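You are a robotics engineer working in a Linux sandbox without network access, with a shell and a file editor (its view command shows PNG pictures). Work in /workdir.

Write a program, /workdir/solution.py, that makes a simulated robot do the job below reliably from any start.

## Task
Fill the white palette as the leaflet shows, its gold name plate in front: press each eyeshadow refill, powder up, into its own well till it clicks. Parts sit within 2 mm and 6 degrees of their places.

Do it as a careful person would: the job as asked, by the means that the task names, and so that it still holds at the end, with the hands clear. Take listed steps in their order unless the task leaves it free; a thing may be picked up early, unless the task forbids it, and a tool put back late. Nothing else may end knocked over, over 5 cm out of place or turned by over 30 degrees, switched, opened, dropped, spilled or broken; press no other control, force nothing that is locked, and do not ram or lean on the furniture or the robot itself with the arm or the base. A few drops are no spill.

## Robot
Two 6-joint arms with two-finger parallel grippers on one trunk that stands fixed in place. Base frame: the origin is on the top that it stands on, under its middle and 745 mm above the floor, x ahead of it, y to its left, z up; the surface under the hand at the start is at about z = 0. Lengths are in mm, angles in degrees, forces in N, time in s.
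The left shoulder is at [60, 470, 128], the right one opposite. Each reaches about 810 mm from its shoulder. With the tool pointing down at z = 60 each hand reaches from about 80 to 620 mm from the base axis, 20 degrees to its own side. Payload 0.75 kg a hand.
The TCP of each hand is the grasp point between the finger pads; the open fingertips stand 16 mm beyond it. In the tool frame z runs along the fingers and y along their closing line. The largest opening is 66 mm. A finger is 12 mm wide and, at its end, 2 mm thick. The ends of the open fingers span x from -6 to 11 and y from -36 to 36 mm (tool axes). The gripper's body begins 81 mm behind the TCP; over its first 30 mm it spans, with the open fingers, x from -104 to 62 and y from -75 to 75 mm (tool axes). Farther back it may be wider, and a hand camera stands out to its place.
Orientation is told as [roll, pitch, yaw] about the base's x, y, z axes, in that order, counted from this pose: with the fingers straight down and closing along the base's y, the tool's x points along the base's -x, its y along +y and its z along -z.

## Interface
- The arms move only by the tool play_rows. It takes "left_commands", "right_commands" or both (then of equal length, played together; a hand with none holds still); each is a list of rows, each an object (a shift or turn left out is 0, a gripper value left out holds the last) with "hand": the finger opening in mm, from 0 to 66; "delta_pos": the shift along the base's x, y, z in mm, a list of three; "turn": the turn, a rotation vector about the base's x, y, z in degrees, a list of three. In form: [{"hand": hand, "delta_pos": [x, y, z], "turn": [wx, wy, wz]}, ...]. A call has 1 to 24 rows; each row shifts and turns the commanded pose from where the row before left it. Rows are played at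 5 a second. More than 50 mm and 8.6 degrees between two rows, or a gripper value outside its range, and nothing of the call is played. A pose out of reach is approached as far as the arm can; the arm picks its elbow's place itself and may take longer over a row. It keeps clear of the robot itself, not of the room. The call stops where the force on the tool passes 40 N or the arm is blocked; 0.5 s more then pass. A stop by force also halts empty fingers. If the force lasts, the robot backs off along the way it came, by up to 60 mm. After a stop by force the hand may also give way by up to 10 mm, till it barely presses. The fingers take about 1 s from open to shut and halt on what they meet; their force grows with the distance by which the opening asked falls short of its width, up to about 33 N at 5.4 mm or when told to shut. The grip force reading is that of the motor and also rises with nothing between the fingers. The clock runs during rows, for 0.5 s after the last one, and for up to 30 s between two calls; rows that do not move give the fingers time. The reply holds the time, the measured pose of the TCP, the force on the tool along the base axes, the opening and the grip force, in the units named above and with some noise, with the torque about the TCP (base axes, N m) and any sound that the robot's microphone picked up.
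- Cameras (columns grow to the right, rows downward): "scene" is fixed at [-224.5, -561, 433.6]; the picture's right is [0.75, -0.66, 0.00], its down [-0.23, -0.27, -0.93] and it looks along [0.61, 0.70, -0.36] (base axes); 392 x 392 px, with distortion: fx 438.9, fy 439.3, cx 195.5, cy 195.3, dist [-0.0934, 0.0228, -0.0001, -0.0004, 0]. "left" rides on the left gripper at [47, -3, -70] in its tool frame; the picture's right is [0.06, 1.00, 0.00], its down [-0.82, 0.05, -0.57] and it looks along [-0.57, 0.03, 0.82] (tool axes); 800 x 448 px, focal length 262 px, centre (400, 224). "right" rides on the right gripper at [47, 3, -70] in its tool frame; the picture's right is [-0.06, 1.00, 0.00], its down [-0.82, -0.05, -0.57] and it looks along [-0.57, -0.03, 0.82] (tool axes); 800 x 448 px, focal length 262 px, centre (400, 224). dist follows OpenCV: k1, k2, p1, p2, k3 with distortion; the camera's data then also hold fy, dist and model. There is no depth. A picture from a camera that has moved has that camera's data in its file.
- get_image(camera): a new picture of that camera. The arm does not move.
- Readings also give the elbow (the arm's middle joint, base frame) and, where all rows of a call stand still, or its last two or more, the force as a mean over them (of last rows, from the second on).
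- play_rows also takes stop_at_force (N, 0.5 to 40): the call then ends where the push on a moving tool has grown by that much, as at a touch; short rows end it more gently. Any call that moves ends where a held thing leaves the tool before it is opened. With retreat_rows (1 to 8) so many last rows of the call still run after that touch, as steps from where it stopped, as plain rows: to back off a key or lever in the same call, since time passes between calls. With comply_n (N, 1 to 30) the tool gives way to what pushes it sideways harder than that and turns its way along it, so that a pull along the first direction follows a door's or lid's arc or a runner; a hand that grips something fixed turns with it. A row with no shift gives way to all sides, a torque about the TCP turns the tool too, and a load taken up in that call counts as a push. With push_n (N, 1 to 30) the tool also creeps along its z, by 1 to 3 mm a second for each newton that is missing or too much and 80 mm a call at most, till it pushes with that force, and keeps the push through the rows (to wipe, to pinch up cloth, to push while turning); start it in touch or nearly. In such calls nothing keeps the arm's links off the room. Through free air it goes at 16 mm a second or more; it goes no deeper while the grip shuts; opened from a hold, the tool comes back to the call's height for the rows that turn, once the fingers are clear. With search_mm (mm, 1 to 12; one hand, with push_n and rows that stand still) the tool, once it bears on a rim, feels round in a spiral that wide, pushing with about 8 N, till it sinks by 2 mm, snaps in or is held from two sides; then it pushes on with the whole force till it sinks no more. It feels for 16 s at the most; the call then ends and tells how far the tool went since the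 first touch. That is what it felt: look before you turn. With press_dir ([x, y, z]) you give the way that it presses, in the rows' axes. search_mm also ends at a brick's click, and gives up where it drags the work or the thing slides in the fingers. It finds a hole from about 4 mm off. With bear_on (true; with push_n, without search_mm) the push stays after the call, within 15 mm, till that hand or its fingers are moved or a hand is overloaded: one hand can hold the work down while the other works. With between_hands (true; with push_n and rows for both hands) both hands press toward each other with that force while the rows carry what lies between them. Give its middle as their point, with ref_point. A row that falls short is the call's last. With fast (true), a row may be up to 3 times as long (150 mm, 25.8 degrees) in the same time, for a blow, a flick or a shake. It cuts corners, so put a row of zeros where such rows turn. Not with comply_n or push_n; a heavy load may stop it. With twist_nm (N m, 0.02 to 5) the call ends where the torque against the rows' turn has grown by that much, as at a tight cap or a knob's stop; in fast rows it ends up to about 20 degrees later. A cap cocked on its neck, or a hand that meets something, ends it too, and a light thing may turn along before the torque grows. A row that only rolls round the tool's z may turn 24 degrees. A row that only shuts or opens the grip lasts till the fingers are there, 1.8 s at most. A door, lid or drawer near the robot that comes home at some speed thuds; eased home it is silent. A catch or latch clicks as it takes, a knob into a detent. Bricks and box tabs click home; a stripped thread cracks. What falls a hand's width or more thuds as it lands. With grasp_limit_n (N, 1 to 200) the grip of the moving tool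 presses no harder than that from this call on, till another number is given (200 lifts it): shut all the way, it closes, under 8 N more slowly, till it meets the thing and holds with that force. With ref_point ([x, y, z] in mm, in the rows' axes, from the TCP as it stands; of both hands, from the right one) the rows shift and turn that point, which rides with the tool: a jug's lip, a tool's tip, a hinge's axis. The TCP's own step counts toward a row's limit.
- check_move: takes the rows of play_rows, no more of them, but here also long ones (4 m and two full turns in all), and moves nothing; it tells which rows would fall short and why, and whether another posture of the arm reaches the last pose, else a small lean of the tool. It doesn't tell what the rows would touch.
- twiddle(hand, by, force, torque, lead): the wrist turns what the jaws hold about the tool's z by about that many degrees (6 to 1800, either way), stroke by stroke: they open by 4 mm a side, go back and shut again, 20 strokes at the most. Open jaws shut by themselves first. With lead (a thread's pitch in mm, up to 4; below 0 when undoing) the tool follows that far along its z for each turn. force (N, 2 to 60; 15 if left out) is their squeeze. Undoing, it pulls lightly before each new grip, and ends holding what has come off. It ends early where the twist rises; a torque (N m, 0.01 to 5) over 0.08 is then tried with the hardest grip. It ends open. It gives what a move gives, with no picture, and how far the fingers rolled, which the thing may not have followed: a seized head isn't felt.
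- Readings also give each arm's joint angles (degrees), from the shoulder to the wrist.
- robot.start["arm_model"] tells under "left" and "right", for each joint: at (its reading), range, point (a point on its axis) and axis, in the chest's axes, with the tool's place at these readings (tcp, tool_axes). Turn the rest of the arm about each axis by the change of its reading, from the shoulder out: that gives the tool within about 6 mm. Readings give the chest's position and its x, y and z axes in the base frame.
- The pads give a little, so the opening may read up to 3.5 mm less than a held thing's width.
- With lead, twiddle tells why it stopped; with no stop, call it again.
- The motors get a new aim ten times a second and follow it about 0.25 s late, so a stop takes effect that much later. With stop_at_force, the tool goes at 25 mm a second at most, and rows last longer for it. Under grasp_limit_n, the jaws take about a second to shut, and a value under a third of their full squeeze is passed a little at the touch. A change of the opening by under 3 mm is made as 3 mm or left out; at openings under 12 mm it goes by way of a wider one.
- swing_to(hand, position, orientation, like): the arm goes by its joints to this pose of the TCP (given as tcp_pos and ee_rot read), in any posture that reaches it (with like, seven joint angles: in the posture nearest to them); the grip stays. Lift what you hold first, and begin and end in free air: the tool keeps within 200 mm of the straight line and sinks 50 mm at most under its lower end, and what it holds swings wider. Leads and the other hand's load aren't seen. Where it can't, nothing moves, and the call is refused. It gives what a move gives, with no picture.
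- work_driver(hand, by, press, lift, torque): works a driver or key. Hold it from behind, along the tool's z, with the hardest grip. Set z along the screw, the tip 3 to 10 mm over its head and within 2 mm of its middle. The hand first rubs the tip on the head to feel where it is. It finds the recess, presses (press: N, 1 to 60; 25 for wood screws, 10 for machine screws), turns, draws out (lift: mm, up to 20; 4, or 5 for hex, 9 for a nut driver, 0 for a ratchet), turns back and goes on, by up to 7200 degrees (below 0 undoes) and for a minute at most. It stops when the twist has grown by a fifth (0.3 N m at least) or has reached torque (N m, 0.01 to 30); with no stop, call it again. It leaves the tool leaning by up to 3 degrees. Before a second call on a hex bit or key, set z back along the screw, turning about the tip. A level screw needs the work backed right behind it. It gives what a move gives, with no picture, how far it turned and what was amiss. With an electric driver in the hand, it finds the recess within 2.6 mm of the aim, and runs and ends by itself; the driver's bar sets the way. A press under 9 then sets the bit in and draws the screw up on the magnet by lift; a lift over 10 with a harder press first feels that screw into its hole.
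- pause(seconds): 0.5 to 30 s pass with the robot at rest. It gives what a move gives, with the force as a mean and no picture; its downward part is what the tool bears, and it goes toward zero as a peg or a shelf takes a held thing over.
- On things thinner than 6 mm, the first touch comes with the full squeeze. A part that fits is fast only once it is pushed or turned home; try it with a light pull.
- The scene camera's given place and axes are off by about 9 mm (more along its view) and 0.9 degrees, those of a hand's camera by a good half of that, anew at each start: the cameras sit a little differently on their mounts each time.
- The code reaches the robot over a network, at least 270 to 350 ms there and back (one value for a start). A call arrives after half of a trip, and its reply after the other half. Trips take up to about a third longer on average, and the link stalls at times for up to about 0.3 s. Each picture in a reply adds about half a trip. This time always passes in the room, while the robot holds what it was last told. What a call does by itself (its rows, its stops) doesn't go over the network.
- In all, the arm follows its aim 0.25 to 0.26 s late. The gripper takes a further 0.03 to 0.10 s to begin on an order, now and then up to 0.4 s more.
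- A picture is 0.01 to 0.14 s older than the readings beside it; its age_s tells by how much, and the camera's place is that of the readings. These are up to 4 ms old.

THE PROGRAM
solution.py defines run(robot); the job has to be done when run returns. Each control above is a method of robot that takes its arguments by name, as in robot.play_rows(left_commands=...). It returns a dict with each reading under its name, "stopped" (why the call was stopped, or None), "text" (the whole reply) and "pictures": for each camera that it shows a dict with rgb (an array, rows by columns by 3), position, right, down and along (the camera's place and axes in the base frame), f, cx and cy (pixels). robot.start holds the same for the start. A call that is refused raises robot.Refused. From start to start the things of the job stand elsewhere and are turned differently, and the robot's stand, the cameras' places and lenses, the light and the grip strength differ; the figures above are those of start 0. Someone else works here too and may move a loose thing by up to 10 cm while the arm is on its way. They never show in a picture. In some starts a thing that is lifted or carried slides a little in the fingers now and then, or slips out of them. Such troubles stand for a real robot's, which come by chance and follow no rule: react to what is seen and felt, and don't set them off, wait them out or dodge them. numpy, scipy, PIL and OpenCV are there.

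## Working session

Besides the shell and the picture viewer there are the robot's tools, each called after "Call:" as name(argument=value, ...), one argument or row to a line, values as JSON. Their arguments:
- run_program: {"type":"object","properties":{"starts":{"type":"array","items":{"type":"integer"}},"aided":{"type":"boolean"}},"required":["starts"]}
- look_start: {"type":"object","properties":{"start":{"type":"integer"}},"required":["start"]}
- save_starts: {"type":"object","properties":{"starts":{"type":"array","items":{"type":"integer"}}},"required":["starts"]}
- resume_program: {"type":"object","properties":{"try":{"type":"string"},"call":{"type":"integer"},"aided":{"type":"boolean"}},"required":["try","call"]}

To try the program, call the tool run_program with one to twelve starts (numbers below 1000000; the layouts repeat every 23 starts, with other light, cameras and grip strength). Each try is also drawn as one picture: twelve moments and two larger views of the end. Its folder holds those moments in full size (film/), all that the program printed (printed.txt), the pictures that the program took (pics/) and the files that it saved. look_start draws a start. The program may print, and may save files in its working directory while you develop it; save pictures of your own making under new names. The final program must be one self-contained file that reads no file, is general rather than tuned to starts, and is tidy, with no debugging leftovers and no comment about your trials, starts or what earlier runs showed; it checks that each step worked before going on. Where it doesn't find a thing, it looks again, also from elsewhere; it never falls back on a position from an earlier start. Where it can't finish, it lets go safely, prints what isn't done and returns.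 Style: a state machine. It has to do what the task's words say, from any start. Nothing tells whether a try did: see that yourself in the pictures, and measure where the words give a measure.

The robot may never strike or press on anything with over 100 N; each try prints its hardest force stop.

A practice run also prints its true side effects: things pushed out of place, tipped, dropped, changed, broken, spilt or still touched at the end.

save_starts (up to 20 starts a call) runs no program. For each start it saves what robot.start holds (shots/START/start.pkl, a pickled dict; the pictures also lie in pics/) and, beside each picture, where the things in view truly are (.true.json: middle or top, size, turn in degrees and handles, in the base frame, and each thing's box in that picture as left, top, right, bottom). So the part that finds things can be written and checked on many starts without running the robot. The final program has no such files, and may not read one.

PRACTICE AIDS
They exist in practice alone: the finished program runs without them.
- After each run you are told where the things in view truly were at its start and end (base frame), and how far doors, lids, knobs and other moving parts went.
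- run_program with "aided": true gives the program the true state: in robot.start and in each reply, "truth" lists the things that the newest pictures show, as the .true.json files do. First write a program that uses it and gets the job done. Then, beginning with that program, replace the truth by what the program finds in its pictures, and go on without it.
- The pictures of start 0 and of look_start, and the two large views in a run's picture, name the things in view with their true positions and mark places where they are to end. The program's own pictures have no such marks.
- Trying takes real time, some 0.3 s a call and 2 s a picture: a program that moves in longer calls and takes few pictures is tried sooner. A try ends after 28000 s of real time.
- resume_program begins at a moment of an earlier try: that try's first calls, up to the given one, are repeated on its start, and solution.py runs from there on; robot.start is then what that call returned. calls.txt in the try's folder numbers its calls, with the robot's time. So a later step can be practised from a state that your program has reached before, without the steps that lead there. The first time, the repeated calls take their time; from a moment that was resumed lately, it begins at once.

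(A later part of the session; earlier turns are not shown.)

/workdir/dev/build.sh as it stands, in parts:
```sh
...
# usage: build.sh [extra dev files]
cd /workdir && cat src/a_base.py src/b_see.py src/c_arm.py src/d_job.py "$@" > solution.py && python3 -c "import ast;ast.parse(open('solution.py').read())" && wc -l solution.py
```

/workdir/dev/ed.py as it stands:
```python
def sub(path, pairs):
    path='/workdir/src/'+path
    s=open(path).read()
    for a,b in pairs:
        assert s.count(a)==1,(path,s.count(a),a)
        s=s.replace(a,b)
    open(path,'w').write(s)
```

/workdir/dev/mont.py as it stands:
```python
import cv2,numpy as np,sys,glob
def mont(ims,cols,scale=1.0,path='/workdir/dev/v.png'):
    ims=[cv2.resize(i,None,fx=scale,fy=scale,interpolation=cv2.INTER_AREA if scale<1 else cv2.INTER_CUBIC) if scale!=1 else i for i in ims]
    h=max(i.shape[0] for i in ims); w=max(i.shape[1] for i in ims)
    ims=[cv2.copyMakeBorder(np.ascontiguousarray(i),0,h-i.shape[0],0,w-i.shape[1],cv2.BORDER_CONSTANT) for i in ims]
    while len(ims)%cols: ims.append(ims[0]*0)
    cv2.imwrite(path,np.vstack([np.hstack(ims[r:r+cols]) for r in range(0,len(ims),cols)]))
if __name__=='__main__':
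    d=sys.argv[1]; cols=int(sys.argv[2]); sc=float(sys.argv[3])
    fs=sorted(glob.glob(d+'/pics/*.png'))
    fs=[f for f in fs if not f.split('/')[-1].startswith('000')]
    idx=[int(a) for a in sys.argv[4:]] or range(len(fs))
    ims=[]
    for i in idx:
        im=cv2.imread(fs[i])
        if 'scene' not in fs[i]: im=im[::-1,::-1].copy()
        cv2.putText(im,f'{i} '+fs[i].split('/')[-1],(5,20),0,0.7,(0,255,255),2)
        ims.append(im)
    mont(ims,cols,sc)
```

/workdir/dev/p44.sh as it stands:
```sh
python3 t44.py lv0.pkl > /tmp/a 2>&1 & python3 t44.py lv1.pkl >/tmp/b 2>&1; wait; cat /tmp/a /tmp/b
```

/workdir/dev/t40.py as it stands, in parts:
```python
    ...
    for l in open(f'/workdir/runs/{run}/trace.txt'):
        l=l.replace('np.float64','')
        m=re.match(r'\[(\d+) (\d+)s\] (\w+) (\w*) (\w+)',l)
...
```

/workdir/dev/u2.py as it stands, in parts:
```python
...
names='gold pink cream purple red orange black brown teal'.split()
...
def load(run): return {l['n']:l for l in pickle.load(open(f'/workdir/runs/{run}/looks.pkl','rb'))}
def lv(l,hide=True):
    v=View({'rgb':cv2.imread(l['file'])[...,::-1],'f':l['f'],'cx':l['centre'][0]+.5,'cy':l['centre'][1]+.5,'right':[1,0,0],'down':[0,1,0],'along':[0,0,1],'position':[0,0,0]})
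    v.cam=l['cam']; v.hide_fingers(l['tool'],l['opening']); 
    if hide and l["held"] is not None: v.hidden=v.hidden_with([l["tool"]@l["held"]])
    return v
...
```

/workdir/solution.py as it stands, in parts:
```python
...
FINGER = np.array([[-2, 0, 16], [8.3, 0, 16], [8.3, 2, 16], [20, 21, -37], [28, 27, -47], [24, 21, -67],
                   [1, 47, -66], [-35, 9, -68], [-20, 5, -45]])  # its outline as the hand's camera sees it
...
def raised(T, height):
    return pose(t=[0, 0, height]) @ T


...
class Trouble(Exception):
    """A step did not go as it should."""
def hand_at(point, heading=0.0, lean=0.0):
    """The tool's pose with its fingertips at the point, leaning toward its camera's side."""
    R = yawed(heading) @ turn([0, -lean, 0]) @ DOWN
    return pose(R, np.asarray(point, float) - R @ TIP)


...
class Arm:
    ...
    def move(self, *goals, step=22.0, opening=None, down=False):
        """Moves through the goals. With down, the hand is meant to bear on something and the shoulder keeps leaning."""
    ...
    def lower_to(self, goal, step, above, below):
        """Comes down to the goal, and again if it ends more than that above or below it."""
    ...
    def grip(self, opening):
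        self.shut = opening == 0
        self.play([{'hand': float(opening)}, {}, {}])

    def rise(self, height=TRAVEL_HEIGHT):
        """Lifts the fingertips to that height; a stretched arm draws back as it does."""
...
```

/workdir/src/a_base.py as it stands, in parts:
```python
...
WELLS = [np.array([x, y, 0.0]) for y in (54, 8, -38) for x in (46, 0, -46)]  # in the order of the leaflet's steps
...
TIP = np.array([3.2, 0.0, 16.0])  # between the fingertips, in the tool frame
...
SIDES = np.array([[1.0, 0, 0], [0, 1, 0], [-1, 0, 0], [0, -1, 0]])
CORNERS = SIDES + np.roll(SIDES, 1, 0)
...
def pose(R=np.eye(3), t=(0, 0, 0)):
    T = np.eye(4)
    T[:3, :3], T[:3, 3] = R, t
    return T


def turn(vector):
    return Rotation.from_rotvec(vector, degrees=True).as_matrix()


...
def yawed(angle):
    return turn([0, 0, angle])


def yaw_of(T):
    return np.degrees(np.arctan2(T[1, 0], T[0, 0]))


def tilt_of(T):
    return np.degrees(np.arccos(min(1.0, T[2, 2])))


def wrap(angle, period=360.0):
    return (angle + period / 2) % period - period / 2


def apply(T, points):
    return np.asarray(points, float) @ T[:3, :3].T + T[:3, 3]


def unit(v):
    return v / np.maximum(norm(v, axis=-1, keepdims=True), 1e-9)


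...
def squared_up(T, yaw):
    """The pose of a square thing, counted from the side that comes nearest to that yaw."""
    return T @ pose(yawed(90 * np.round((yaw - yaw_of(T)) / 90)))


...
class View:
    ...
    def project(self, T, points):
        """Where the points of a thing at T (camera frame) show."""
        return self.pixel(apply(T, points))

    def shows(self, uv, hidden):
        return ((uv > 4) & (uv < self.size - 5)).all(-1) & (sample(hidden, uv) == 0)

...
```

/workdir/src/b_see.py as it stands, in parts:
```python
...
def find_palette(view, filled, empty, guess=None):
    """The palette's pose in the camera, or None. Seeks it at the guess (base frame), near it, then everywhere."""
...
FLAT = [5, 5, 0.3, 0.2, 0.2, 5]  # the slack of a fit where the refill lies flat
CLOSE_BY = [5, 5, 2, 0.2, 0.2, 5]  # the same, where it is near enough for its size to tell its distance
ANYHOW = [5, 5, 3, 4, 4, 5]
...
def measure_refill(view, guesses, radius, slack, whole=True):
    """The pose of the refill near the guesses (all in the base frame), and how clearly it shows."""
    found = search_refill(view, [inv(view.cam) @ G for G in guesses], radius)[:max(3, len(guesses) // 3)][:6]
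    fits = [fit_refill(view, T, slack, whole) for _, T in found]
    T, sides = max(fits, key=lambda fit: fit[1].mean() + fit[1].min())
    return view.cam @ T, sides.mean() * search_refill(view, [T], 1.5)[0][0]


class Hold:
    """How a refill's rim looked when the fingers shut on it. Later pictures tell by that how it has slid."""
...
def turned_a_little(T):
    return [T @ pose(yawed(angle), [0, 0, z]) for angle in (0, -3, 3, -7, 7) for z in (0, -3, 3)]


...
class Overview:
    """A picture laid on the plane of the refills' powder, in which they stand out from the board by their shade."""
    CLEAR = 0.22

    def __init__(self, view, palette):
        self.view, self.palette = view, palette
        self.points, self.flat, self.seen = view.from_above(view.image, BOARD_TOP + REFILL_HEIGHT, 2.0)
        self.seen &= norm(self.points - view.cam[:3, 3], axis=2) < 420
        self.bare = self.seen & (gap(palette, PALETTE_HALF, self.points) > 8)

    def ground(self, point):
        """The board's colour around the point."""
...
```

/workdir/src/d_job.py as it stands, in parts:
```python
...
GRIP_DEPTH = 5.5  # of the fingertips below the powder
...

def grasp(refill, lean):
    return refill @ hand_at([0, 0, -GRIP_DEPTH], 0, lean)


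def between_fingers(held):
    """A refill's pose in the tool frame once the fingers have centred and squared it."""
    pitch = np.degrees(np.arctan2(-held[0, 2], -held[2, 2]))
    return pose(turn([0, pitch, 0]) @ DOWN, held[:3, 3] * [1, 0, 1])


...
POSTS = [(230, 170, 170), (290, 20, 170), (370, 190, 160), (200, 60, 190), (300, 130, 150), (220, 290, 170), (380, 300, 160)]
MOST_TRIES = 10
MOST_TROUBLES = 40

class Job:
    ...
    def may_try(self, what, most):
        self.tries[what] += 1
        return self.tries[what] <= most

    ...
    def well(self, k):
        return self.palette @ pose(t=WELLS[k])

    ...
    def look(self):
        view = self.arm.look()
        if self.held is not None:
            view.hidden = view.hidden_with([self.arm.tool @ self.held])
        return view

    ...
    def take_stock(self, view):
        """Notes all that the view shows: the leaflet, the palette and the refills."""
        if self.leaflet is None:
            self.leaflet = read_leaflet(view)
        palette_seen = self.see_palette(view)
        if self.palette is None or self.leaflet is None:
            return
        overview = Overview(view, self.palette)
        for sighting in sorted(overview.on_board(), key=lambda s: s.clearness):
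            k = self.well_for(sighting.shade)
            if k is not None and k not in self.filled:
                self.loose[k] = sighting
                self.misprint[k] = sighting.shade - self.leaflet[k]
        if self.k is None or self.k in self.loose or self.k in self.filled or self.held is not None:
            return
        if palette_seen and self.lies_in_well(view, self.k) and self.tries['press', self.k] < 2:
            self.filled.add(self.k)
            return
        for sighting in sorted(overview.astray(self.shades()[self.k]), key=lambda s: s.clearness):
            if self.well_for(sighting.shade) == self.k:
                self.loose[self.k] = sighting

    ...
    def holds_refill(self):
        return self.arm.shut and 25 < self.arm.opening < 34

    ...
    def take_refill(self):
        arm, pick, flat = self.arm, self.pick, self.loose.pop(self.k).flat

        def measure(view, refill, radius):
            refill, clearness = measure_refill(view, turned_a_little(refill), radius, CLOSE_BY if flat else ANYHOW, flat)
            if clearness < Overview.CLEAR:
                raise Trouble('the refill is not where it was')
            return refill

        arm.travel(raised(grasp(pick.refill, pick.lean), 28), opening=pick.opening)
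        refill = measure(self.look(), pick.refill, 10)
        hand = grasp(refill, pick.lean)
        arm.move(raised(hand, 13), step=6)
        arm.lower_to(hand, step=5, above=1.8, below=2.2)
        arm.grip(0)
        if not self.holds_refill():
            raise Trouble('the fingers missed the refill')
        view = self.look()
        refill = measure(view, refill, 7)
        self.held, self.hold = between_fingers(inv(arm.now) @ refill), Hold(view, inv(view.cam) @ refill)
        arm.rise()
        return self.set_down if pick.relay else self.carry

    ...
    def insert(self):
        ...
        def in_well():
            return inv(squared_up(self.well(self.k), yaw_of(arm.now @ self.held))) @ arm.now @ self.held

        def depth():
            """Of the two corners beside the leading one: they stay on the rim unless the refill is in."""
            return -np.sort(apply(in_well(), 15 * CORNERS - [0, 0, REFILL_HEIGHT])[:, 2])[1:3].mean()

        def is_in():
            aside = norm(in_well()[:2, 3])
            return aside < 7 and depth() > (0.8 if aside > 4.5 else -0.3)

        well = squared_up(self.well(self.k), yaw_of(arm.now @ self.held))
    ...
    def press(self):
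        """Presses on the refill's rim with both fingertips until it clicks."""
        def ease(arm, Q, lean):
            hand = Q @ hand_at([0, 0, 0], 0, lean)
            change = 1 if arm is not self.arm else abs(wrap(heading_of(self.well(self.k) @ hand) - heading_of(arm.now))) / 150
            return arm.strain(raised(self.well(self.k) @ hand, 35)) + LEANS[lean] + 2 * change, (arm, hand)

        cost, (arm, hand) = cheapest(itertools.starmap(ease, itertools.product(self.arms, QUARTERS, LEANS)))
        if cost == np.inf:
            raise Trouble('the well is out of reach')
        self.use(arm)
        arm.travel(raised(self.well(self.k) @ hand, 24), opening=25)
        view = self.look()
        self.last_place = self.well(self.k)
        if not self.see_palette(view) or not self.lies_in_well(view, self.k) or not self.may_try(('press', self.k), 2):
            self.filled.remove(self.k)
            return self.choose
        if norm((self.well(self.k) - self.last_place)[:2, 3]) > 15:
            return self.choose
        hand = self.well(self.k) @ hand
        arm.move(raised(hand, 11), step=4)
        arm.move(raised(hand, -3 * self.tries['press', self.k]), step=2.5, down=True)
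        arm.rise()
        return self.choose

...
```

```bash
cd /workdir; sed 's/np.float64//g; s/array//g' runs/023_start39/trace.txt | cut -c1-190 | awk '/^\[93 /,/^\[207 /'; cd dev; python3 t40.py $(cd ../runs; ls -d 021_* 022_* 023_*)
```

```text
[93 209s] locate purple left
     plan ('left', -91, 24, 44, '')
     pal 96 False true ([304.0, 102.0, 17.0], -92.0)
     stock {'black': (308, 297), 'teal': (249, 335), 'red': (368, 244), 'brown': (360, -41), 'orange': (387, 315), 'purple': (246, -117)} true ([245.0, -115.0, 16.0], -90.0, 0)
     plan ('left', -92, 24, 44, '')
[96 216s] take_refill purple left
[103 231s] carry purple left
     pal 105 (([305., 101.]), (-94.5), ([-0.4,  1.5]), (0.8)) true ([304.0, 102.0, 17.0], -92.0)
     hold True [-1.7 -0.  -3.2  0.  -0.4  0. ] at [-15.  -14.7  55.4] [-9.9  8.9 -0.1] z [37.8 42.4 43. ] 28.8
     pal 107 (([304.9, 101.5]), (-94.4), ([-0.6,  1.4]), (0.8)) true ([304.0, 102.0, 17.0], -92.0)
     hold True [-1.7 -0.  -3.2  0.  -0.4  0. ] at [-5.1 -5.5 31. ] [-9.   8.5  0. ] z [13.8 18.2 18.5] 28.8
[107 238s] insert purple left
     pal 111 (([308.3,  98.5]), (-95.2), ([-0.7,  1.5]), (0.9)) true ([307.0, 99.0, 17.0], -93.0)
     hold True [-1.7 -0.  -3.2  0.  -0.4  0. ] at [ 1.8  0.6 11.9] [-9.4  8.8  1.1] z [-5.5 -0.9 -0.7] 28.8
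[113 250s] press purple left
     pal 115 (([313.1,  96. ]), (-94.3), ([-0.7,  1.1]), (0.0)) true ([311.0, 97.0, 17.0], -92.0)
     lies purple True ([314.0, 52.0, 28.0], -92.0, 17)
[118 261s] press purple left
     pal 120 (([313.3,  95.7]), (-94.3), ([-0.7,  1.1]), (-0.2)) true ([311.0, 97.0, 17.0], -92.0)
     lies purple True ([315.0, 51.0, 28.0], -92.0, 16)
[123 270s] press purple left
     pal 125 (([313.4,  95.7]), (-94.2), ([-0.8,  1.1]), (-0.1)) true ([312.0, 97.0, 17.0], -92.0)
     lies purple True ([315.0, 51.0, 28.0], -92.0, 16)
[125 272s] survey purple left
     pal 128 (([313.6,  96.8]), (-94.3), ([-0.5,  0.9]), (0.4)) true ([312.0, 97.0, 17.0], -92.0)
     lies purple True ([315.0, 51.0, 28.0], -92.0, 16)
     stock {'black': (308, 297), 'teal': (249, 335), 'red': (368, 244), 'brown': (362, -47), 'orange': (387, 315), 'purple': (317, 50, 35)} true ([315.0, 51.0, 28.0], -92.0, 16)
[128 279s] locate purple left
     plan ('left', -4, 0, 44, 'relay')
     pal 130 (([313.1,  96.3]), (-94.0), ([-0.1,  0.6]), (0.9)) true ([312.0, 97.0, 17.0], -92.0)
     lies purple False ([315.0, 51.0, 28.0], -92.0, 16)
     stock {'black': (313, 299), 'teal': (249, 335), 'red': (368, 244), 'brown': (362, -47), 'orange': (387, 315), 'purple': (316, 50, 37)} true ([315.0, 51.0, 28.0], -92.0, 16)
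     plan ('left', -3, 0, 44, 'relay')
[130 286s] take_refill purple left
[137 300s] set_down purple left
     pal 140 False true ([312.0, 98.0, 17.0], -92.0)
     stock {'black': (313, 299), 'teal': (249, 335), 'red': (368, 244), 'brown': (362, -47), 'orange': (387, 315)} true ([244.0, -17.0, 52.0], 178.0, 3)
     hold True [ 0.2  0.  -2.6  0.   1.4  0. ] at [ 72.4 -68.3  35.2] [-0.5  0.3  0.2] z [22.  22.1 22.2] 29.2
[144 320s] locate purple left
     plan ('left', -94, 0, 44, '')
     pal 146 False true ([312.0, 98.0, 17.0], -92.0)
     stock {'black': (313, 299), 'teal': (249, 335), 'red': (368, 244), 'brown': (366, -50), 'orange': (387, 315), 'purple': (245, -19)} true ([244.0, -18.0, 16.0], 178.0, 0)
     plan ('left', -94, 0, 44, '')
[146 322s] take_refill purple left
[153 338s] carry purple left
     pal 155 (([313.2,  96.6]), (-94.1), ([-0.4,  1. ]), (0.6)) true ([312.0, 98.0, 17.0], -92.0)
     hold True [-0.6  0.   0.7  0.  -0.3  0. ] at [-12.6 -12.   51.4] [-9.6  8.5  0.2] z [34.  38.4 39. ] 28.8
     pal 157 (([313. ,  96.8]), (-94.1), ([-0.5,  1. ]), (0.2)) true ([312.0, 98.0, 17.0], -92.0)
     hold True [-0.6  0.   0.7  0.  -0.3  0. ] at [-5.  -5.5 30.5] [-9.   8.8 -0. ] z [13.2 17.8 17.9] 28.8
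[157 344s] insert purple left
     pal 161 (([314.8,  94.6]), (-93.9), ([-0.6,  0.9]), (0.5)) true ([313.0, 96.0, 17.0], -92.0)
     hold True [-0.6  0.   0.7  0.  -0.3  0. ] at [ 1.8  1.7 10.2] [-9.   9.2 -0.2] z [-7.2 -2.5 -2.5] 28.8
[163 357s] press purple left
     pal 165 (([314.5,  94.4]), (-93.9), ([-1. ,  1.1]), (0.4)) true ([313.0, 96.0, 17.0], -92.0)
     lies purple True ([319.0, 49.0, 26.0], 179.0, 0)
[165 359s] survey purple left
     pal 168 (([314.6,  95. ]), (-93.8), ([-0.5,  0.9]), (-0.1)) true ([313.0, 96.0, 17.0], -92.0)
     lies purple True ([319.0, 49.0, 26.0], 179.0, 0)
     stock {'black': (313, 299), 'teal': (249, 335), 'red': (368, 244), 'brown': (362, -47), 'orange': (387, 315), 'purple': (319, 48, 32)} true ([319.0, 49.0, 26.0], 179.0, 0)
[168 365s] locate purple left
     plan ('left', -93, 0, 44, 'relay')
     pal 170 (([314.7,  94.8]), (-93.7), ([-0.5,  1.1]), (-0.2)) true ([313.0, 96.0, 17.0], -92.0)
     lies purple True ([319.0, 49.0, 26.0], 179.0, 0)
     stock {'black': (313, 299), 'teal': (249, 335), 'red': (368, 244), 'brown': (362, -47), 'orange': (387, 315), 'purple': (319, 48, 30)} true ([319.0, 49.0, 26.0], 179.0, 0)
     plan ('left', -92, 0, 44, 'relay')
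[170 370s] take_refill purple left
[177 384s] set_down purple left
     pal 179 False true ([313.0, 96.0, 17.0], -92.0)
     stock {'black': (313, 299), 'teal': (249, 335), 'red': (368, 244), 'brown': (362, -47), 'orange': (387, 315)} true ([247.0, -15.0, 53.0], 178.0, 1)
     hold True [ 0.2  0.   0.4  0.  -0.5  0. ] at [ 69.4 -68.2  34.9] [ 0.   0.4 -0.1] z [21.7 21.8 21.9] 28.8
[183 400s] locate purple left
     plan ('left', -94, 0, 44, '')
     pal 185 False true ([313.0, 96.0, 17.0], -92.0)
     stock {'black': (313, 299), 'teal': (249, 335), 'red': (368, 244), 'brown': (364, -51), 'orange': (387, 315), 'purple': (248, -19)} true ([248.0, -18.0, 16.0], 178.0, 0)
     plan ('left', -94, 0, 44, '')
[185 402s] take_refill purple left
[192 418s] carry purple left
     pal 194 (([314.3,  94.3]), (-93.8), ([-0.5,  1. ]), (0.3)) true ([313.0, 96.0, 17.0], -92.0)
     hold True [ 0.4  0.  -2.4  0.  -0.3  0. ] at [-11.6 -11.7  53.6] [-8.8  8.5 -0.1] z [36.4 40.8 40.9] 28.8
     pal 196 (([314.5,  94.5]), (-93.8), ([-0.5,  1. ]), (0.3)) true ([313.0, 96.0, 17.0], -92.0)
     hold True [ 0.4  0.  -2.4  0.  -0.3  0. ] at [-5.  -6.7 30.1] [-9.   8.9  0. ] z [12.8 17.4 17.5] 28.8
[196 424s] insert purple left
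     pal 200 (([315.6,  92.8]), (-93.6), ([-0.6,  0.9]), (0.8)) true ([314.0, 94.0, 17.0], -92.0)
     hold True [ 0.4  0.  -2.4  0.  -0.3  0. ] at [ 2.2  1.8 11.3] [-9.   9.2 -0.1] z [-6.1 -1.4 -1.3] 28.8
[202 437s] press purple left
     pal 204 (([315.7,  92.4]), (-93.6), ([-0.7,  1.1]), (-0.0)) true ([314.0, 94.0, 17.0], -92.0)
     lies purple True ([320.0, 48.0, 26.0], 179.0, 0)
[204 439s] survey purple left
     pal 207 (([315.8,  93.2]), (-93.5), ([-0.4,  0.9]), (-0.4)) true ([314.0, 94.0, 17.0], -92.0)
     lies purple True ([320.0, 48.0, 26.0], 179.0, 0)
     stock {'black': (313, 299), 'teal': (249, 335), 'red': (368, 244), 'brown': (363, -47), 'orange': (387, 315), 'purple': (321, 47, 31)} true ([320.0, 48.0, 26.0], 179.0, 0)
[207 445s] locate red left
022_start4 251 brown 0 depth 0.7 eff 0.7 x -1.2 dpitch 0.0 in 3.4 aside 2.7 tilt 0.0 drag 3 0
021_start8 99 cream 12 depth 1.1 eff 2.1 x -1.6 dpitch 0.0 in 3.6 aside 2.3 tilt 0.0 drag 2 1
022_start13 228 brown 0 depth 3.1 eff 3.1 x -1.2 dpitch 0.0 in 1.1 aside 2.4 tilt 0.0 drag 1 1
023_start46 202 brown 0 depth 3.4 eff 3.4 x -1.2 dpitch 0.0 in 4.0 aside 2.5 tilt 0.0 drag 2 1
022_start19 212 brown 12 depth 2.7 eff 3.7 x -0.9 dpitch 0.0 in 1.8 aside 2.9 tilt 0.0 drag 1 1
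021_start8 193 black 0 depth 3.9 eff 3.9 x -1.7 dpitch 0.0 in 2.5 aside 3.9 tilt 0.0 drag 0 0
023_start46 106 purple 0 depth 3.9 eff 3.9 x -1.8 dpitch 0.0 in 2.7 aside 3.0 tilt 0.0 drag 2 1
022_start1 195 black 0 depth 4.0 eff 4.0 x -1.3 dpitch 0.0 in 3.2 aside 2.7 tilt 0.0 drag 1 0
023_start46 155 orange 0 depth 4.0 eff 4.0 x -1.0 dpitch 0.0 in 2.5 aside 2.9 tilt 0.0 drag 1 0
023_start58 32 gold 0 depth 4.0 eff 4.0 x -1.6 dpitch 0.0 in 1.6 aside 3.0 tilt 0.0 drag 2 1
022_start19 189 black 0 depth 4.1 eff 4.1 x 0.5 dpitch 0.0 in 2.2 aside 2.9 tilt 0.0 drag 1 0
023_start39 243 orange 0 depth 4.1 eff 4.1 x -1.1 dpitch 0.0 in 2.8 aside 2.6 tilt 0.0 drag 3 1
023_start58 101 purple 0 depth 4.1 eff 4.1 x -0.7 dpitch 0.0 in 2.2 aside 3.2 tilt 0.0 drag 1 0
022_start19 236 teal 0 depth 4.3 eff 4.3 x -0.9 dpitch 0.0 in 1.2 aside 3.1 tilt 0.0 drag 2 0
022_start4 165 orange 0 depth 4.3 eff 4.3 x -0.8 dpitch 0.0 in 1.9 aside 2.7 tilt 0.0 drag 2 0
023_start40 125 red 0 depth 4.3 eff 4.3 x -0.8 dpitch 0.0 in 2.2 aside 2.6 tilt 0.0 drag 1 0
022_start7 163 orange 0 depth 4.4 eff 4.4 x -0.7 dpitch -3.0 in 4.4 aside 2.1 tilt 0.0 drag 4 0
022_start1 55 pink 0 depth 4.5 eff 4.5 x -0.7 dpitch 0.0 in 2.3 aside 2.4 tilt 0.0 drag 6 0
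022_start1 245 teal 0 depth 4.5 eff 4.5 x -0.2 dpitch 0.0 in 2.4 aside 2.7 tilt 0.0 drag 3 0
023_start58 195 brown 0 depth 4.5 eff 4.5 x 0.2 dpitch 0.0 in 2.3 aside 2.6 tilt 0.0 drag 2 0
021_start10 188 black 0 depth 4.6 eff 4.6 x -0.9 dpitch 0.0 in -0.6 aside 7.6 tilt None drag 1 
021_start10 196 black 0 depth 4.6 eff 4.6 x -0.9 dpitch 0.0 in -0.8 aside 7.9 tilt None drag 1 
021_start10 204 black 0 depth 4.6 eff 4.6 x -0.9 dpitch 0.0 in -0.2 aside 7.2 tilt None drag 0 
022_start4 276 teal 0 depth 4.6 eff 4.6 x -1.1 dpitch 0.0 in 2.5 aside 2.5 tilt 0.0 drag 4 1
023_start40 148 orange 0 depth 4.6 eff 4.6 x -1.1 dpitch 0.0 in 3.2 aside 2.4 tilt 0.0 drag 3 0
023_start58 78 cream 12 depth 3.6 eff 4.6 x -0.1 dpitch 0.0 in 1.5 aside 3.2 tilt 0.0 drag 3 0
021_start10 144 red 0 depth 4.7 eff 4.7 x -1.1 dpitch 0.0 in 2.3 aside 1.1 tilt 0.0 drag 4 0
022_start13 127 purple 0 depth 4.7 eff 4.7 x -2.6 dpitch 0.0 in 2.4 aside 2.5 tilt 0.0 drag 3 0
023_start34 158 orange 0 depth 4.7 eff 4.7 x -0.8 dpitch 0.0 in 2.8 aside 2.6 tilt 0.0 drag 3 0
021_start8 51 pink 0 depth 6.8 eff 6.8 x -0.8 dpitch 0.0 in 0.8 aside 2.0 tilt None drag 3 
022_start13 252 teal 12 depth 6.4 eff 7.4 x -0.9 dpitch -9.0 in -1.2 aside 7.4 tilt None drag 1 
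022_start13 76 cream 12 depth 7.4 eff 8.4 x 0.4 dpitch -15.0 in -3.0 aside 6.2 tilt None drag 3 
021_start10 69 pink 0 depth 9.0 eff 9.0 x -1.2 dpitch -10.5 in 3.9 aside 1.1 tilt 0.0 drag 4 1
021_start19 25 gold 0 depth 9.1 eff 9.1 x -1.2 dpitch 0.0 in 0.6 aside 3.3 tilt None drag 2 
021_start19 33 gold 0 depth 9.1 eff 9.1 x -1.2 dpitch 0.0 in 0.5 aside 3.6 tilt None drag 3 
021_start19 41 gold 0 depth 9.1 eff 9.1 x -1.2 dpitch 0.0 in 0.2 aside 3.0 tilt None drag 2 
021_start19 49 gold 0 depth 9.1 eff 9.1 x -1.2 dpitch 0.0 in 0.8 aside 2.7 tilt None drag 4 
022_start4 228 black 12 depth 8.5 eff 9.5 x -2.3 dpitch 0.0 in 1.4 aside 2.8 tilt 0.0 drag 3 0
023_start36 163 black 24 depth 7.6 eff 9.6 x -2.0 dpitch 0.0 in 0.7 aside 3.5 tilt 0.0 drag 3 1
021_start10 234 brown 12 depth 8.6 eff 9.6 x -2.7 dpitch 0.0 in 1.7 aside 2.9 tilt 0.0 drag 4 0
022_start7 89 cream 12 depth 9.2 eff 10.2 x -1.0 dpitch 0.0 in 1.0 aside 3.3 tilt 0.0 drag 3 0
023_start39 107 purple 24 depth 8.7 eff 10.7 x -1.7 dpitch 0.0 in 0.8 aside 1.9 tilt 17.0 drag 4 4
023_start36 43 pink 12 depth 9.7 eff 10.7 x -2.1 dpitch 0.0 in 0.2 aside 2.8 tilt 0.0 drag 3 2
0 88 depth [0.7 4.1 5.4 7.6 9.1] x [-2.6 -1.5 -0.8  0.3  1.4] in [-0.8  1.2  2.3  3.2  4.4]
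12 41 depth [1.1 4.7 6.  8.1 9.7] x [-2.7 -2.1 -0.6  0.6  1.5] in [-3.   1.4  2.1  3.2  3.6]
24 18 depth [3.1 4.  5.5 7.2 8.7] x [-3.7 -2.2 -0.8  1.2  2.2] in [0.7 1.1 2.5 3.4 3.8]
```

```bash
cd /workdir/dev; cat u2.py; cat par.sh; ls ../runs/*/looks.pkl | wc -l; cat > t46.py <<'E'
from u2 import *
# clearness and tilt in press / inspect views
for run in sys.argv[1:]:
    for l in pickle.load(open(f'../runs/{run}/looks.pkl','rb')):
        if l['state'] not in('press',): continue
        l['run']=run; v=lv(l); k=l['k']
        T=find_palette(v,l['filled'],set(range(9))-l['filled'],l['palette'])
        if T is None: print('nopal'); continue
        P=v.cam@T; seat=P@pose(t=WELLS[k]+[0,0,6])
        T,c=measure_refill(v,[seat],4,FLAT,whole=False)
        tilts=[np.zeros(3),*(15*SIDES),*(11*CORNERS)]
        A,ca=measure_refill(v,[seat@pose(turn(t),[0,0,1+norm(t)/6]) for t in tilts],4,ANYHOW,whole=False)
        X=inv(seat)@A
        t=l['truth'][names[k]+' eyeshadow refill']
        e=[measure_refill(v,[P@pose(t=WELLS[j]+[0,0,6])],4,FLAT,whole=False)[1] for j in range(9) if j not in l['filled'] and v.shows(v.project(inv(v.cam)@P@pose(t=WELLS[j]),15*CORNERS),v.hidden).all()]
        print(run,l['n'],names[k],'clear %.2f off %.1f | any %.2f tilt %.1f z %.1f | true %d %d'%(c,norm((T-seat)[:2,3]),ca,tilt_of(X),X[2,3],t['tilt'],t['centre'][2]),'empty',np.round(e,2))
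E
cd /workdir/dev; (python3 t46.py $(cd ../runs; ls -d 022_*) > /tmp/a 2>&1 & python3 t46.py $(cd ../runs; ls -d 023_*) > /tmp/b 2>&1; wait; cat /tmp/a /tmp/b | cut -c5-130)
```

```text
import pickle,time,json,sys
for f in ('a_base','b_see'): exec(compile(open(f'/workdir/src/{f}.py').read(),f,'exec'))
sys.path.insert(0,'/workdir/dev')
from mont import mont
np.set_printoptions(precision=2,suppress=True,linewidth=200)
names='gold pink cream purple red orange black brown teal'.split()
def mkview(rec):
    tag,rgb,read,cam,tool,op=rec[:6]
    v=View({'rgb':rgb,'f':261.8,'cx':400,'cy':224,'right':read[:3,0],'down':read[:3,1],'along':read[:3,2],'position':read[:3,3]})
    v.cam=cam;v.tool=tool;v.opening=op;v.tag=tag;v.hide_fingers(tool,op);return v
def load(run): return {l['n']:l for l in pickle.load(open(f'/workdir/runs/{run}/looks.pkl','rb'))}
def lv(l,hide=True):
    v=View({'rgb':cv2.imread(l['file'])[...,::-1],'f':l['f'],'cx':l['centre'][0]+.5,'cy':l['centre'][1]+.5,'right':[1,0,0],'down':[0,1,0],'along':[0,0,1],'position':[0,0,0]})
    v.cam=l['cam']; v.hide_fingers(l['tool'],l['opening']); 
    if hide and l["held"] is not None: v.hidden=v.hidden_with([l["tool"]@l["held"]])
    return v
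def draw(v,T,pts,im=None,col=(0,255,0)):
    if im is None: im=v.image[...,::-1].astype(np.uint8).copy()
    for u in v.project(T,pts): cv2.circle(im,tuple(np.clip(u*4,-1e5,1e5).astype(int).tolist()),3,col,-1,cv2.LINE_AA,2)
    return im

def palette_detail(v,T,filled,empty):
    white=OUTLINE+well_rims(empty); facing=np.sum((inv(T)[:3,3]-OUTLINE.points)*OUTLINE.out,1)>0; white.points[:len(OUTLINE),2]-=facing*16
    powders=sum((rectangle(WELLS[k]+[0,0,6],(POWDER_HALF,)*2,4,3) for k in filled),PLATE_RIM)
    hidden=v.hidden_with([T@pose(t=WELLS[k]+[0,0,7]) for k in filled],7)
    im=v.image[...,::-1].astype(np.uint8).copy()
    for e,img,least,first,h in ((white,v.image.min(2),1.5,False,hidden),(powders,v.shades,0.12,True,v.hidden)):
        seen,n,ok=find_edges(v,img,e,T,2,least,first); uv=v.project(T,e.points); vis=v.shows(uv,grow(h,4)); good=ok&(abs(((uv-seen)*n).sum(1))<1)
        draw(v,T,e.points[vis&good],im); draw(v,T,e.points[vis&~good],im,(0,0,255))
    return im
def label(im,t):
    im=im[::-1,::-1].copy(); cv2.putText(im,str(t),(5,20),0,.7,(0,255,255),2); return im
def wells_of(l):
    f=set(l['filled']); e=set(range(9))-f
    if l['held'] is None: e-={l['k']}
    return f,e
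#!/bin/sh
# par.sh script: runs it over the logged runs in two halves
python3 $1 023_start58 023_start39 023_start36 022_start4 022_start13 022_start19 > /tmp/a 2>&1 &
python3 $1 023_start40 023_start34 023_start46 022_start18 022_start1 022_start7 > /tmp/b 2>&1; wait; cat /tmp/a /tmp/b
17
start1 39 gold clear 1.14 off 0.4 | any 1.04 tilt 1.8 z 2.6 | true 0 26 empty [0.18]
start1 63 pink clear 1.20 off 0.5 | any 0.99 tilt 1.3 z 2.6 | true 0 26 empty [0.25 0.19]
start1 103 cream clear 0.87 off 0.3 | any 0.88 tilt 2.1 z 1.5 | true 0 26 empty [0.26 0.19]
start1 128 purple clear 1.12 off 0.4 | any 1.14 tilt 1.3 z 3.1 | true 0 26 empty [ 0.44 -0.02]
start1 153 red clear 1.85 off 0.5 | any 1.70 tilt 0.8 z 1.9 | true 0 26 empty [0.25]
start1 177 orange clear 1.41 off 0.5 | any 1.26 tilt 0.6 z 2.4 | true 0 26 empty [0.26]
start1 203 black clear 1.48 off 0.2 | any 1.40 tilt 0.6 z 2.1 | true 0 26 empty []
start1 228 brown clear 0.85 off 0.8 | any 0.95 tilt 3.0 z 2.4 | true 0 26 empty [0.51]
start1 252 teal clear 1.39 off 0.2 | any 1.23 tilt 1.1 z 1.5 | true 0 26 empty []
start13 24 gold clear 0.69 off 0.2 | any 0.67 tilt 4.3 z 3.5 | true 0 26 empty [0.62 0.09 0.15]
start13 60 pink clear 1.15 off 0.1 | any 1.13 tilt 1.6 z 2.0 | true 0 26 empty [0.35 0.2 ]
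start13 111 cream clear 1.22 off 0.1 | any 1.17 tilt 0.4 z 2.0 | true 0 26 empty [0.2]
start13 135 purple clear 0.99 off 0.1 | any 1.08 tilt 2.0 z 3.4 | true 0 26 empty [0.47 0.03]
start13 160 red clear 0.98 off 0.3 | any 0.69 tilt 2.7 z 3.3 | true 0 26 empty [0.41]
start13 186 orange clear 1.36 off 0.1 | any 1.18 tilt 0.5 z 2.4 | true 0 26 empty [0.28]
start13 211 black clear 0.90 off 0.4 | any 1.01 tilt 2.4 z 1.7 | true 0 26 empty [0.47 0.06]
start13 235 brown clear 0.76 off 0.3 | any 0.90 tilt 5.4 z 4.0 | true 0 26 empty [0.48]
start13 283 teal clear 1.55 off 0.2 | any 1.35 tilt 0.5 z 2.5 | true 0 26 empty []
start18 41 gold clear 1.19 off 0.5 | any 1.09 tilt 1.3 z 2.6 | true 0 26 empty [0.6  0.03 0.21]
start18 65 pink clear 1.07 off 0.5 | any 0.88 tilt 0.8 z 2.5 | true 0 26 empty [0.16]
start18 90 cream clear 1.07 off 0.1 | any 1.05 tilt 0.3 z 1.1 | true 0 26 empty [0.44 0.16]
start18 113 purple clear 1.29 off 0.1 | any 1.27 tilt 1.8 z 3.3 | true 0 26 empty [0.55 0.07]
start18 139 red clear 1.62 off 0.2 | any 1.56 tilt 0.8 z 0.9 | true 0 26 empty []
start18 163 orange clear 1.23 off 0.2 | any 1.07 tilt 0.6 z 1.7 | true 0 26 empty []
start18 188 black clear 1.32 off 0.2 | any 1.25 tilt 0.8 z 1.7 | true 0 26 empty []
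start18 213 brown clear 1.05 off 0.3 | any 1.13 tilt 2.3 z 2.0 | true 0 26 empty [0.47]
start18 237 teal clear 1.30 off 0.2 | any 1.17 tilt 1.0 z 1.1 | true 0 26 empty []
start19 38 gold clear 1.24 off 0.4 | any 1.01 tilt 0.7 z 2.2 | true 0 26 empty [0.17]
start19 61 pink clear 1.25 off 0.2 | any 1.07 tilt 0.7 z 2.6 | true 0 26 empty [0.17]
start19 101 cream clear 0.97 off 0.3 | any 0.97 tilt 1.8 z 1.2 | true 0 26 empty [0.22]
start19 127 purple clear 1.45 off 0.3 | any 1.33 tilt 0.3 z 2.3 | true 0 26 empty []
start19 150 red clear 1.86 off 0.2 | any 1.71 tilt 0.4 z 1.6 | true 0 26 empty []
start19 173 orange clear 1.48 off 0.2 | any 1.33 tilt 0.3 z 2.2 | true 0 26 empty []
start19 196 black clear 1.76 off 0.5 | any 1.65 tilt 0.5 z 1.9 | true 0 26 empty []
start19 219 brown clear 1.53 off 0.3 | any 1.41 tilt 0.8 z 2.0 | true 0 26 empty []
start19 244 teal clear 1.41 off 0.2 | any 1.28 tilt 0.2 z 1.9 | true 0 26 empty []
start4 52 gold clear 0.69 off 0.4 | any 0.58 tilt 7.3 z 3.9 | true 0 26 empty [0.11 0.38 0.19]
start4 75 pink clear 1.06 off 0.3 | any 0.99 tilt 2.1 z 1.8 | true 0 26 empty [0.55 0.18]
start4 101 cream clear 0.90 off 0.2 | any 0.87 tilt 0.3 z 1.1 | true 0 26 empty [0.43 0.12]
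start4 125 purple clear 0.65 off 0.5 | any 0.41 tilt 1.4 z 4.1 | true 0 26 empty [0.05]
start4 149 red clear 1.94 off 0.4 | any 1.79 tilt 0.8 z 2.5 | true 0 26 empty []
start4 173 orange clear 1.68 off 0.6 | any 1.49 tilt 1.0 z 2.3 | true 0 26 empty []
start4 235 black clear 0.66 off 0.7 | any 0.73 tilt 1.5 z 3.7 | true 0 26 empty [0.59 0.06]
start4 259 brown clear 0.70 off 0.3 | any 0.61 tilt 6.0 z 5.8 | true 0 26 empty [0.42]
start4 284 teal clear 1.70 off 0.3 | any 1.53 tilt 0.6 z 2.3 | true 0 26 empty []
start7 31 gold clear 0.96 off 0.3 | any 0.88 tilt 1.6 z 2.4 | true 0 26 empty [0.53 0.06 0.22]
start7 55 pink clear 1.03 off 0.4 | any 0.99 tilt 1.6 z 2.3 | true 0 26 empty [0.25 0.17]
start7 98 cream clear 0.84 off 0.3 | any 0.86 tilt 0.8 z 0.2 | true 0 26 empty [0.28 0.21]
start7 122 purple clear 1.07 off 0.4 | any 0.94 tilt 1.0 z 3.7 | true 0 26 empty [0.46 0.05]
start7 147 red clear 1.67 off 0.3 | any 1.57 tilt 1.2 z 1.1 | true 0 26 empty [0.27]
start7 171 orange clear 1.27 off 0.2 | any 1.09 tilt 0.8 z 1.6 | true 0 26 empty [0.32]
start7 196 black clear 1.43 off 0.2 | any 1.24 tilt 0.7 z 1.9 | true 0 26 empty []
start7 221 brown clear 0.76 off 0.6 | any 0.87 tilt 0.6 z 3.3 | true 0 26 empty [0.46]
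start7 246 teal clear 1.22 off 0.3 | any 1.03 tilt 0.6 z 1.5 | true 0 26 empty []
start34 31 gold clear 1.19 off 0.2 | any 1.08 tilt 0.7 z 1.9 | true 0 26 empty [0.16]
start34 54 pink clear 1.14 off 0.4 | any 1.01 tilt 0.9 z 2.4 | true 0 26 empty [0.16]
start34 94 cream clear 0.90 off 0.1 | any 0.90 tilt 1.6 z 0.9 | true 0 26 empty [0.15]
start34 118 purple clear 1.01 off 0.4 | any 1.15 tilt 1.3 z 3.4 | true 0 26 empty [0.46 0.13]
start34 142 red clear 1.81 off 0.1 | any 1.73 tilt 0.8 z 1.1 | true 0 26 empty []
start34 165 orange clear 1.43 off 0.1 | any 1.31 tilt 0.3 z 1.8 | true 0 26 empty []
start34 188 black clear 1.72 off 0.2 | any 1.64 tilt 0.2 z 1.6 | true 0 26 empty []
start34 212 brown clear 0.74 off 0.6 | any 0.89 tilt 4.0 z 3.3 | true 0 26 empty [0.39]
start34 238 teal clear 1.46 off 0.2 | any 1.39 tilt 0.7 z 1.0 | true 0 26 empty []
start36 27 gold clear 1.26 off 0.5 | any 1.18 tilt 3.4 z 2.2 | true 0 26 empty [0.57 0.09 0.21]
start36 51 pink clear 1.17 off 0.4 | any 1.11 tilt 1.1 z 2.0 | true 0 26 empty [0.48 0.21]
start36 74 cream clear 1.02 off 0.0 | any 0.99 tilt 0.2 z 1.6 | true 0 26 empty [0.21]
start36 97 purple clear 1.33 off 0.4 | any 1.31 tilt 1.6 z 2.3 | true 0 26 empty [0.45 0.08]
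start36 120 red clear 1.04 off 0.2 | any 0.89 tilt 2.4 z 3.1 | true 0 26 empty []
start36 145 orange clear 1.32 off 0.3 | any 1.20 tilt 0.3 z 1.4 | true 0 26 empty [0.27]
start36 171 black clear 1.00 off 0.4 | any 0.98 tilt 3.0 z 1.1 | true 0 26 empty [0.02]
start36 195 brown clear 0.74 off 0.4 | any 0.91 tilt 2.0 z 4.2 | true 0 26 empty [0.55]
start36 219 teal clear 1.35 off 0.1 | any 1.30 tilt 0.9 z 0.8 | true 0 26 empty []
start39 27 gold clear 1.15 off 0.3 | any 1.05 tilt 0.5 z 1.3 | true 0 26 empty [0.14]
start39 50 pink clear 1.12 off 0.3 | any 1.02 tilt 0.4 z 2.0 | true 0 26 empty [0.16]
start39 90 cream clear 0.94 off 0.1 | any 0.93 tilt 0.3 z 1.0 | true 0 26 empty []
start39 115 purple clear 0.47 off 2.3 | any 0.71 tilt 14.1 z 2.2 | true 17 28 empty []
start39 120 purple clear 0.90 off 2.1 | any 0.96 tilt 14.7 z 3.0 | true 16 28 empty []
start39 125 purple clear 0.84 off 1.9 | any 1.24 tilt 16.2 z 3.6 | true 16 28 empty []
start39 165 purple clear 1.44 off 0.3 | any 1.39 tilt 0.1 z 0.9 | true 0 26 empty []
start39 204 purple clear 1.45 off 0.3 | any 1.38 tilt 0.6 z 1.0 | true 0 26 empty []
start39 227 red clear 1.79 off 0.2 | any 1.75 tilt 0.2 z 0.4 | true 0 26 empty [1.11]
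start39 250 orange clear 1.34 off 0.1 | any 1.31 tilt 0.7 z 1.2 | true 0 26 empty [1.06]
start39 273 black clear 1.57 off 0.1 | any 1.54 tilt 0.1 z 1.1 | true 0 26 empty []
start39 297 brown clear 1.38 off 0.3 | any 1.33 tilt 0.9 z 1.1 | true 0 26 empty []
start39 320 teal clear 1.42 off 0.1 | any 1.37 tilt 0.4 z 0.6 | true 0 26 empty []
start40 37 gold clear 0.92 off 0.3 | any 0.96 tilt 2.8 z 2.7 | true 0 26 empty [0.52 0.05 0.41 0.18]
start40 61 pink clear 1.25 off 0.1 | any 1.13 tilt 1.1 z 2.4 | true 0 26 empty [0.18]
start40 85 cream clear 1.09 off 0.1 | any 1.06 tilt 0.2 z 1.3 | true 0 26 empty [0.47 0.16]
start40 108 purple clear 1.21 off 0.2 | any 1.25 tilt 1.6 z 3.2 | true 0 26 empty [0.59 0.06]
start40 132 red clear 1.87 off 0.2 | any 1.73 tilt 0.8 z 1.5 | true 0 26 empty []
start40 156 orange clear 1.58 off 0.5 | any 1.42 tilt 0.9 z 1.9 | true 0 26 empty []
start40 179 black clear 1.76 off 0.3 | any 1.68 tilt 0.6 z 2.2 | true 0 26 empty []
start40 203 brown clear 0.98 off 0.3 | any 1.10 tilt 2.3 z 1.6 | true 0 26 empty [0.46]
start40 227 teal clear 1.59 off 0.2 | any 1.42 tilt 0.5 z 1.9 | true 0 26 empty []
start46 42 gold clear 0.99 off 0.3 | any 0.69 tilt 6.0 z 3.5 | true 0 26 empty [0.53 0.05 0.36 0.18]
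start46 66 pink clear 1.28 off 0.5 | any 1.04 tilt 2.0 z 3.2 | true 0 26 empty [0.19]
start46 90 cream clear 0.89 off 0.2 | any 0.86 tilt 0.3 z 1.2 | true 0 26 empty [0.37 0.15]
start46 114 purple clear 0.77 off 0.5 | any 0.94 tilt 3.1 z 4.2 | true 0 26 empty [0.44 0.08 0.42]
start46 139 red clear 1.91 off 0.3 | any 1.71 tilt 1.0 z 2.1 | true 0 26 empty []
start46 162 orange clear 1.56 off 0.4 | any 1.37 tilt 0.7 z 2.7 | true 0 26 empty []
start46 185 black clear 1.68 off 0.2 | any 1.59 tilt 0.3 z 2.6 | true 0 26 empty []
start46 210 brown clear 0.86 off 0.4 | any 0.80 tilt 1.4 z 3.7 | true 0 26 empty [0.44]
start46 234 teal clear 1.54 off 0.2 | any 1.40 tilt 0.4 z 2.1 | true 0 26 empty []
start58 39 gold clear 0.89 off 0.3 | any 0.73 tilt 10.0 z 4.3 | true 0 26 empty [0.42 0.07 0.16]
start58 62 pink clear 1.18 off 0.5 | any 1.12 tilt 0.3 z 1.8 | true 0 26 empty [0.32 0.17]
start58 85 cream clear 1.20 off 0.5 | any 1.15 tilt 0.5 z 1.7 | true 0 26 empty [0.15]
start58 108 purple clear 1.00 off 0.5 | any 0.99 tilt 1.0 z 3.6 | true 0 26 empty [0.47 0.06]
start58 132 red clear 1.33 off 1.1 | any 1.45 tilt 0.8 z -0.4 | true 0 26 empty [0.34]
start58 155 orange clear 1.22 off 0.6 | any 1.24 tilt 1.1 z -0.3 | true 0 26 empty []
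start58 178 black clear 1.24 off 0.4 | any 1.25 tilt 0.4 z 0.3 | true 0 26 empty []
start58 202 brown clear 0.60 off 0.6 | any 0.84 tilt 5.9 z 4.7 | true 0 26 empty [0.52]
start58 243 teal clear 1.22 off 0.4 | any 1.29 tilt 0.9 z -1.0 | true 0 26 empty []
```

```bash
cd /workdir/dev; cat > t47.py <<'E'
from u2 import *
pos=[[],[]];neg=[];wr=[]
rng=np.random.default_rng(0)
for run in sys.argv[1:]:
    prev=None
    for l in pickle.load(open(f'../runs/{run}/looks.pkl','rb')):
        if l['state'] not in('take_refill',): continue
        l['run']=run; v=lv(l); k=l['k']; t=l['truth'][names[k]+' eyeshadow refill']
        if t['centre'][2]>17.5: continue
        shut=l['opening']<34
        tip=apply(l['now'],TIP)
        G=squared_up(pose(yawed(t['yaw']),[*tip[:2],22]),0)
        G=pose(yawed(yaw_of(l['now'])),[*tip[:2],22]) if shut else G
        T,c=measure_refill(v,turned_a_little(G),7 if shut else 10,CLOSE_BY,True)
        pos[shut].append((round(float(c),2),run[9:],l['n'],names[k]))
        if not shut and rng.random()<.5:
            d=apply(pose(l['now'][:3,:3]),[1,0,0])*[1,1,0]
            for sh in (22,45):
                W,c=measure_refill(v,turned_a_little(pose(t=-sh*unit(d))@T),10,CLOSE_BY,True); neg.append((round(float(c),2),sh))
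            W,c=measure_refill(v,turned_a_little(T@pose(yawed(30))),10,CLOSE_BY,True); wr.append((round(float(c),2),round(wrap(yaw_of(W)-yaw_of(T),90))))
for p in pos: print(len(p),sorted(p)[:5],np.median([x[0] for x in p]))
print(sorted(neg)[::-1][:12]); print(sorted(wr)[::-1][:12])
E
sh par.sh t47.py
```

```text
63 [(0.66, '4', 83, 'cream'), (0.76, '4', 59, 'pink'), (0.78, '58', 139, 'orange'), (0.81, '58', 69, 'cream'), (0.82, '39', 74, 'cream')] 1.12
61 [(0.54, '4', 87, 'cream'), (0.56, '58', 73, 'cream'), (0.72, '58', 166, 'black'), (0.74, '39', 62, 'cream'), (0.74, '39', 78, 'cream')] 1.1
[(1.04, 45), (0.23, 22), (0.21, 22), (0.18, 45), (0.15, 22), (0.13, 45), (0.13, 22), (0.11, 45), (0.11, 22), (0.09, 22), (0.09, 22), (0.08, 22)]
[(0.14, 24), (0.13, 26), (0.12, 27), (0.12, 25), (0.12, 23), (0.12, 23), (0.12, 20), (0.11, 29), (0.11, 24), (0.11, 23), (0.11, 20), (0.1, 26)]
58 [(0.02, '40', 14, 'gold'), (0.55, '46', 74, 'cream'), (0.68, '1', 211, 'brown'), (0.74, '7', 14, 'gold'), (0.82, '18', 146, 'orange')] 1.1
57 [(0.5, '46', 78, 'cream'), (0.62, '40', 73, 'cream'), (0.64, '1', 91, 'cream'), (0.66, '7', 67, 'cream'), (0.71, '7', 84, 'cream')] 1.2
[(0.1, 22), (0.1, 22), (0.09, 22), (0.09, 22), (0.08, 22), (0.08, 22), (0.08, 22), (0.07, 22), (0.07, 22), (0.06, 45), (0.06, 22), (0.06, 22)]
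[(0.16, 20), (0.14, 25), (0.13, 30), (0.13, 20), (0.12, 25), (0.12, 21), (0.11, 33), (0.11, 31), (0.11, 25), (0.11, 24), (0.11, 21), (0.1, 21)]
```

```bash
cd /workdir/dev; cat > e60.py <<'E'
from ed import sub
sub('b_see.py',[("    CLEAR = 0.22\n","    CLEAR = 0.33\n")])
sub('d_job.py',[
("""def grasp(refill, lean):
    return refill @ hand_at([0, 0, -GRIP_DEPTH], 0, lean)
""","""def grasp(refill, lean):
    return refill @ hand_at([0, 0, lean / 20 - GRIP_DEPTH], 0, lean)


def grip_depth(held):
    \"\"\"How far below the powder the fingertips' lower corners are. Too deep, they keep the refill out of its well.\"\"\"
    return -apply(inv(held), FINGER[:2])[:, 2].min()
"""),
("""        hand = grasp(refill, pick.lean)
        arm.move(raised(hand, 13), step=6)
        arm.lower_to(hand, step=5, above=1.8, below=2.2)
        arm.grip(0)
        if not self.holds_refill():
            raise Trouble('the fingers missed the refill')
        view = self.look()
        refill = measure(view, refill, 7)
        self.held, self.hold = between_fingers(inv(arm.now) @ refill), Hold(view, inv(view.cam) @ refill)
        arm.rise()
""","""        for last in (False, False, True):
            hand = grasp(refill, pick.lean)
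            arm.move(raised(hand, 13), step=6)
            arm.lower_to(hand, step=5, above=1.8, below=2.2)
            arm.grip(0)
            if not self.holds_refill():
                raise Trouble('the fingers missed the refill')
            view = self.look()
            refill = measure(view, refill, 7)
            held = between_fingers(inv(arm.now) @ refill)
            if last or 2 < grip_depth(held) < 8.7:
                break
            arm.grip(pick.opening)
        self.held, self.hold = held, Hold(view, inv(view.cam) @ refill)
        arm.rise()
"""),
("""            aside = norm(in_well()[:2, 3])
            return aside < 7 and depth() > (0.8 if aside > 4.5 else -0.3)
""","""            return norm(in_well()[:2, 3]) < 7 and depth() > 0.8
"""),
("""            self.filled.add(self.k)
            arm.rise(50)
""","""            self.filled.add(self.k)
            self.tries['press', self.k] = 0
            arm.rise(50)
"""),
("self.tries['press', self.k] < 2:","self.tries['press', self.k] < MOST_PRESSES:"),
("not self.may_try(('press', self.k), 2):","not self.may_try(('press', self.k), MOST_PRESSES):"),
("MOST_TRIES = 10\n","MOST_PRESSES = 3\nMOST_TRIES = 14\n"),
])
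E
PYTHONPATH=. python3 e60.py; sh p44.sh; cat build.sh; ./build.sh dev/spy.py || (cd ..; dev/build.sh dev/spy.py); wc -l ../solution.py
```

```text
153 156 61s [0.42 0.56 0.78 1.11 1.39] ['58/137black', '58/208teal!', '58/215teal!'] extra [('start58', 21, 'black', [299.0, 120.0], 0.42), ('start4', 33, 'black', [313.0, 118.0], 0.47)]
170 170 55s [0.34 0.73 0.9  1.14 1.49] [] extra [('start7', 12, 'black', [300.0, 170.0], 0.38), ('start8', 12, 'red', [379.0, 172.0], 0.59), ('start8', 12, 'pink', [265.0, 178.0], 0.62), ('start8', 14, 'black', [319.0, 214.0], 0.39)]
#!/bin/sh
# usage: build.sh [extra dev files]
cd /workdir && cat src/a_base.py src/b_see.py src/c_arm.py src/d_job.py "$@" > solution.py && python3 -c "import ast;ast.parse(open('solution.py').read())" && wc -l solution.py
1448 solution.py
1448 ../solution.py
```

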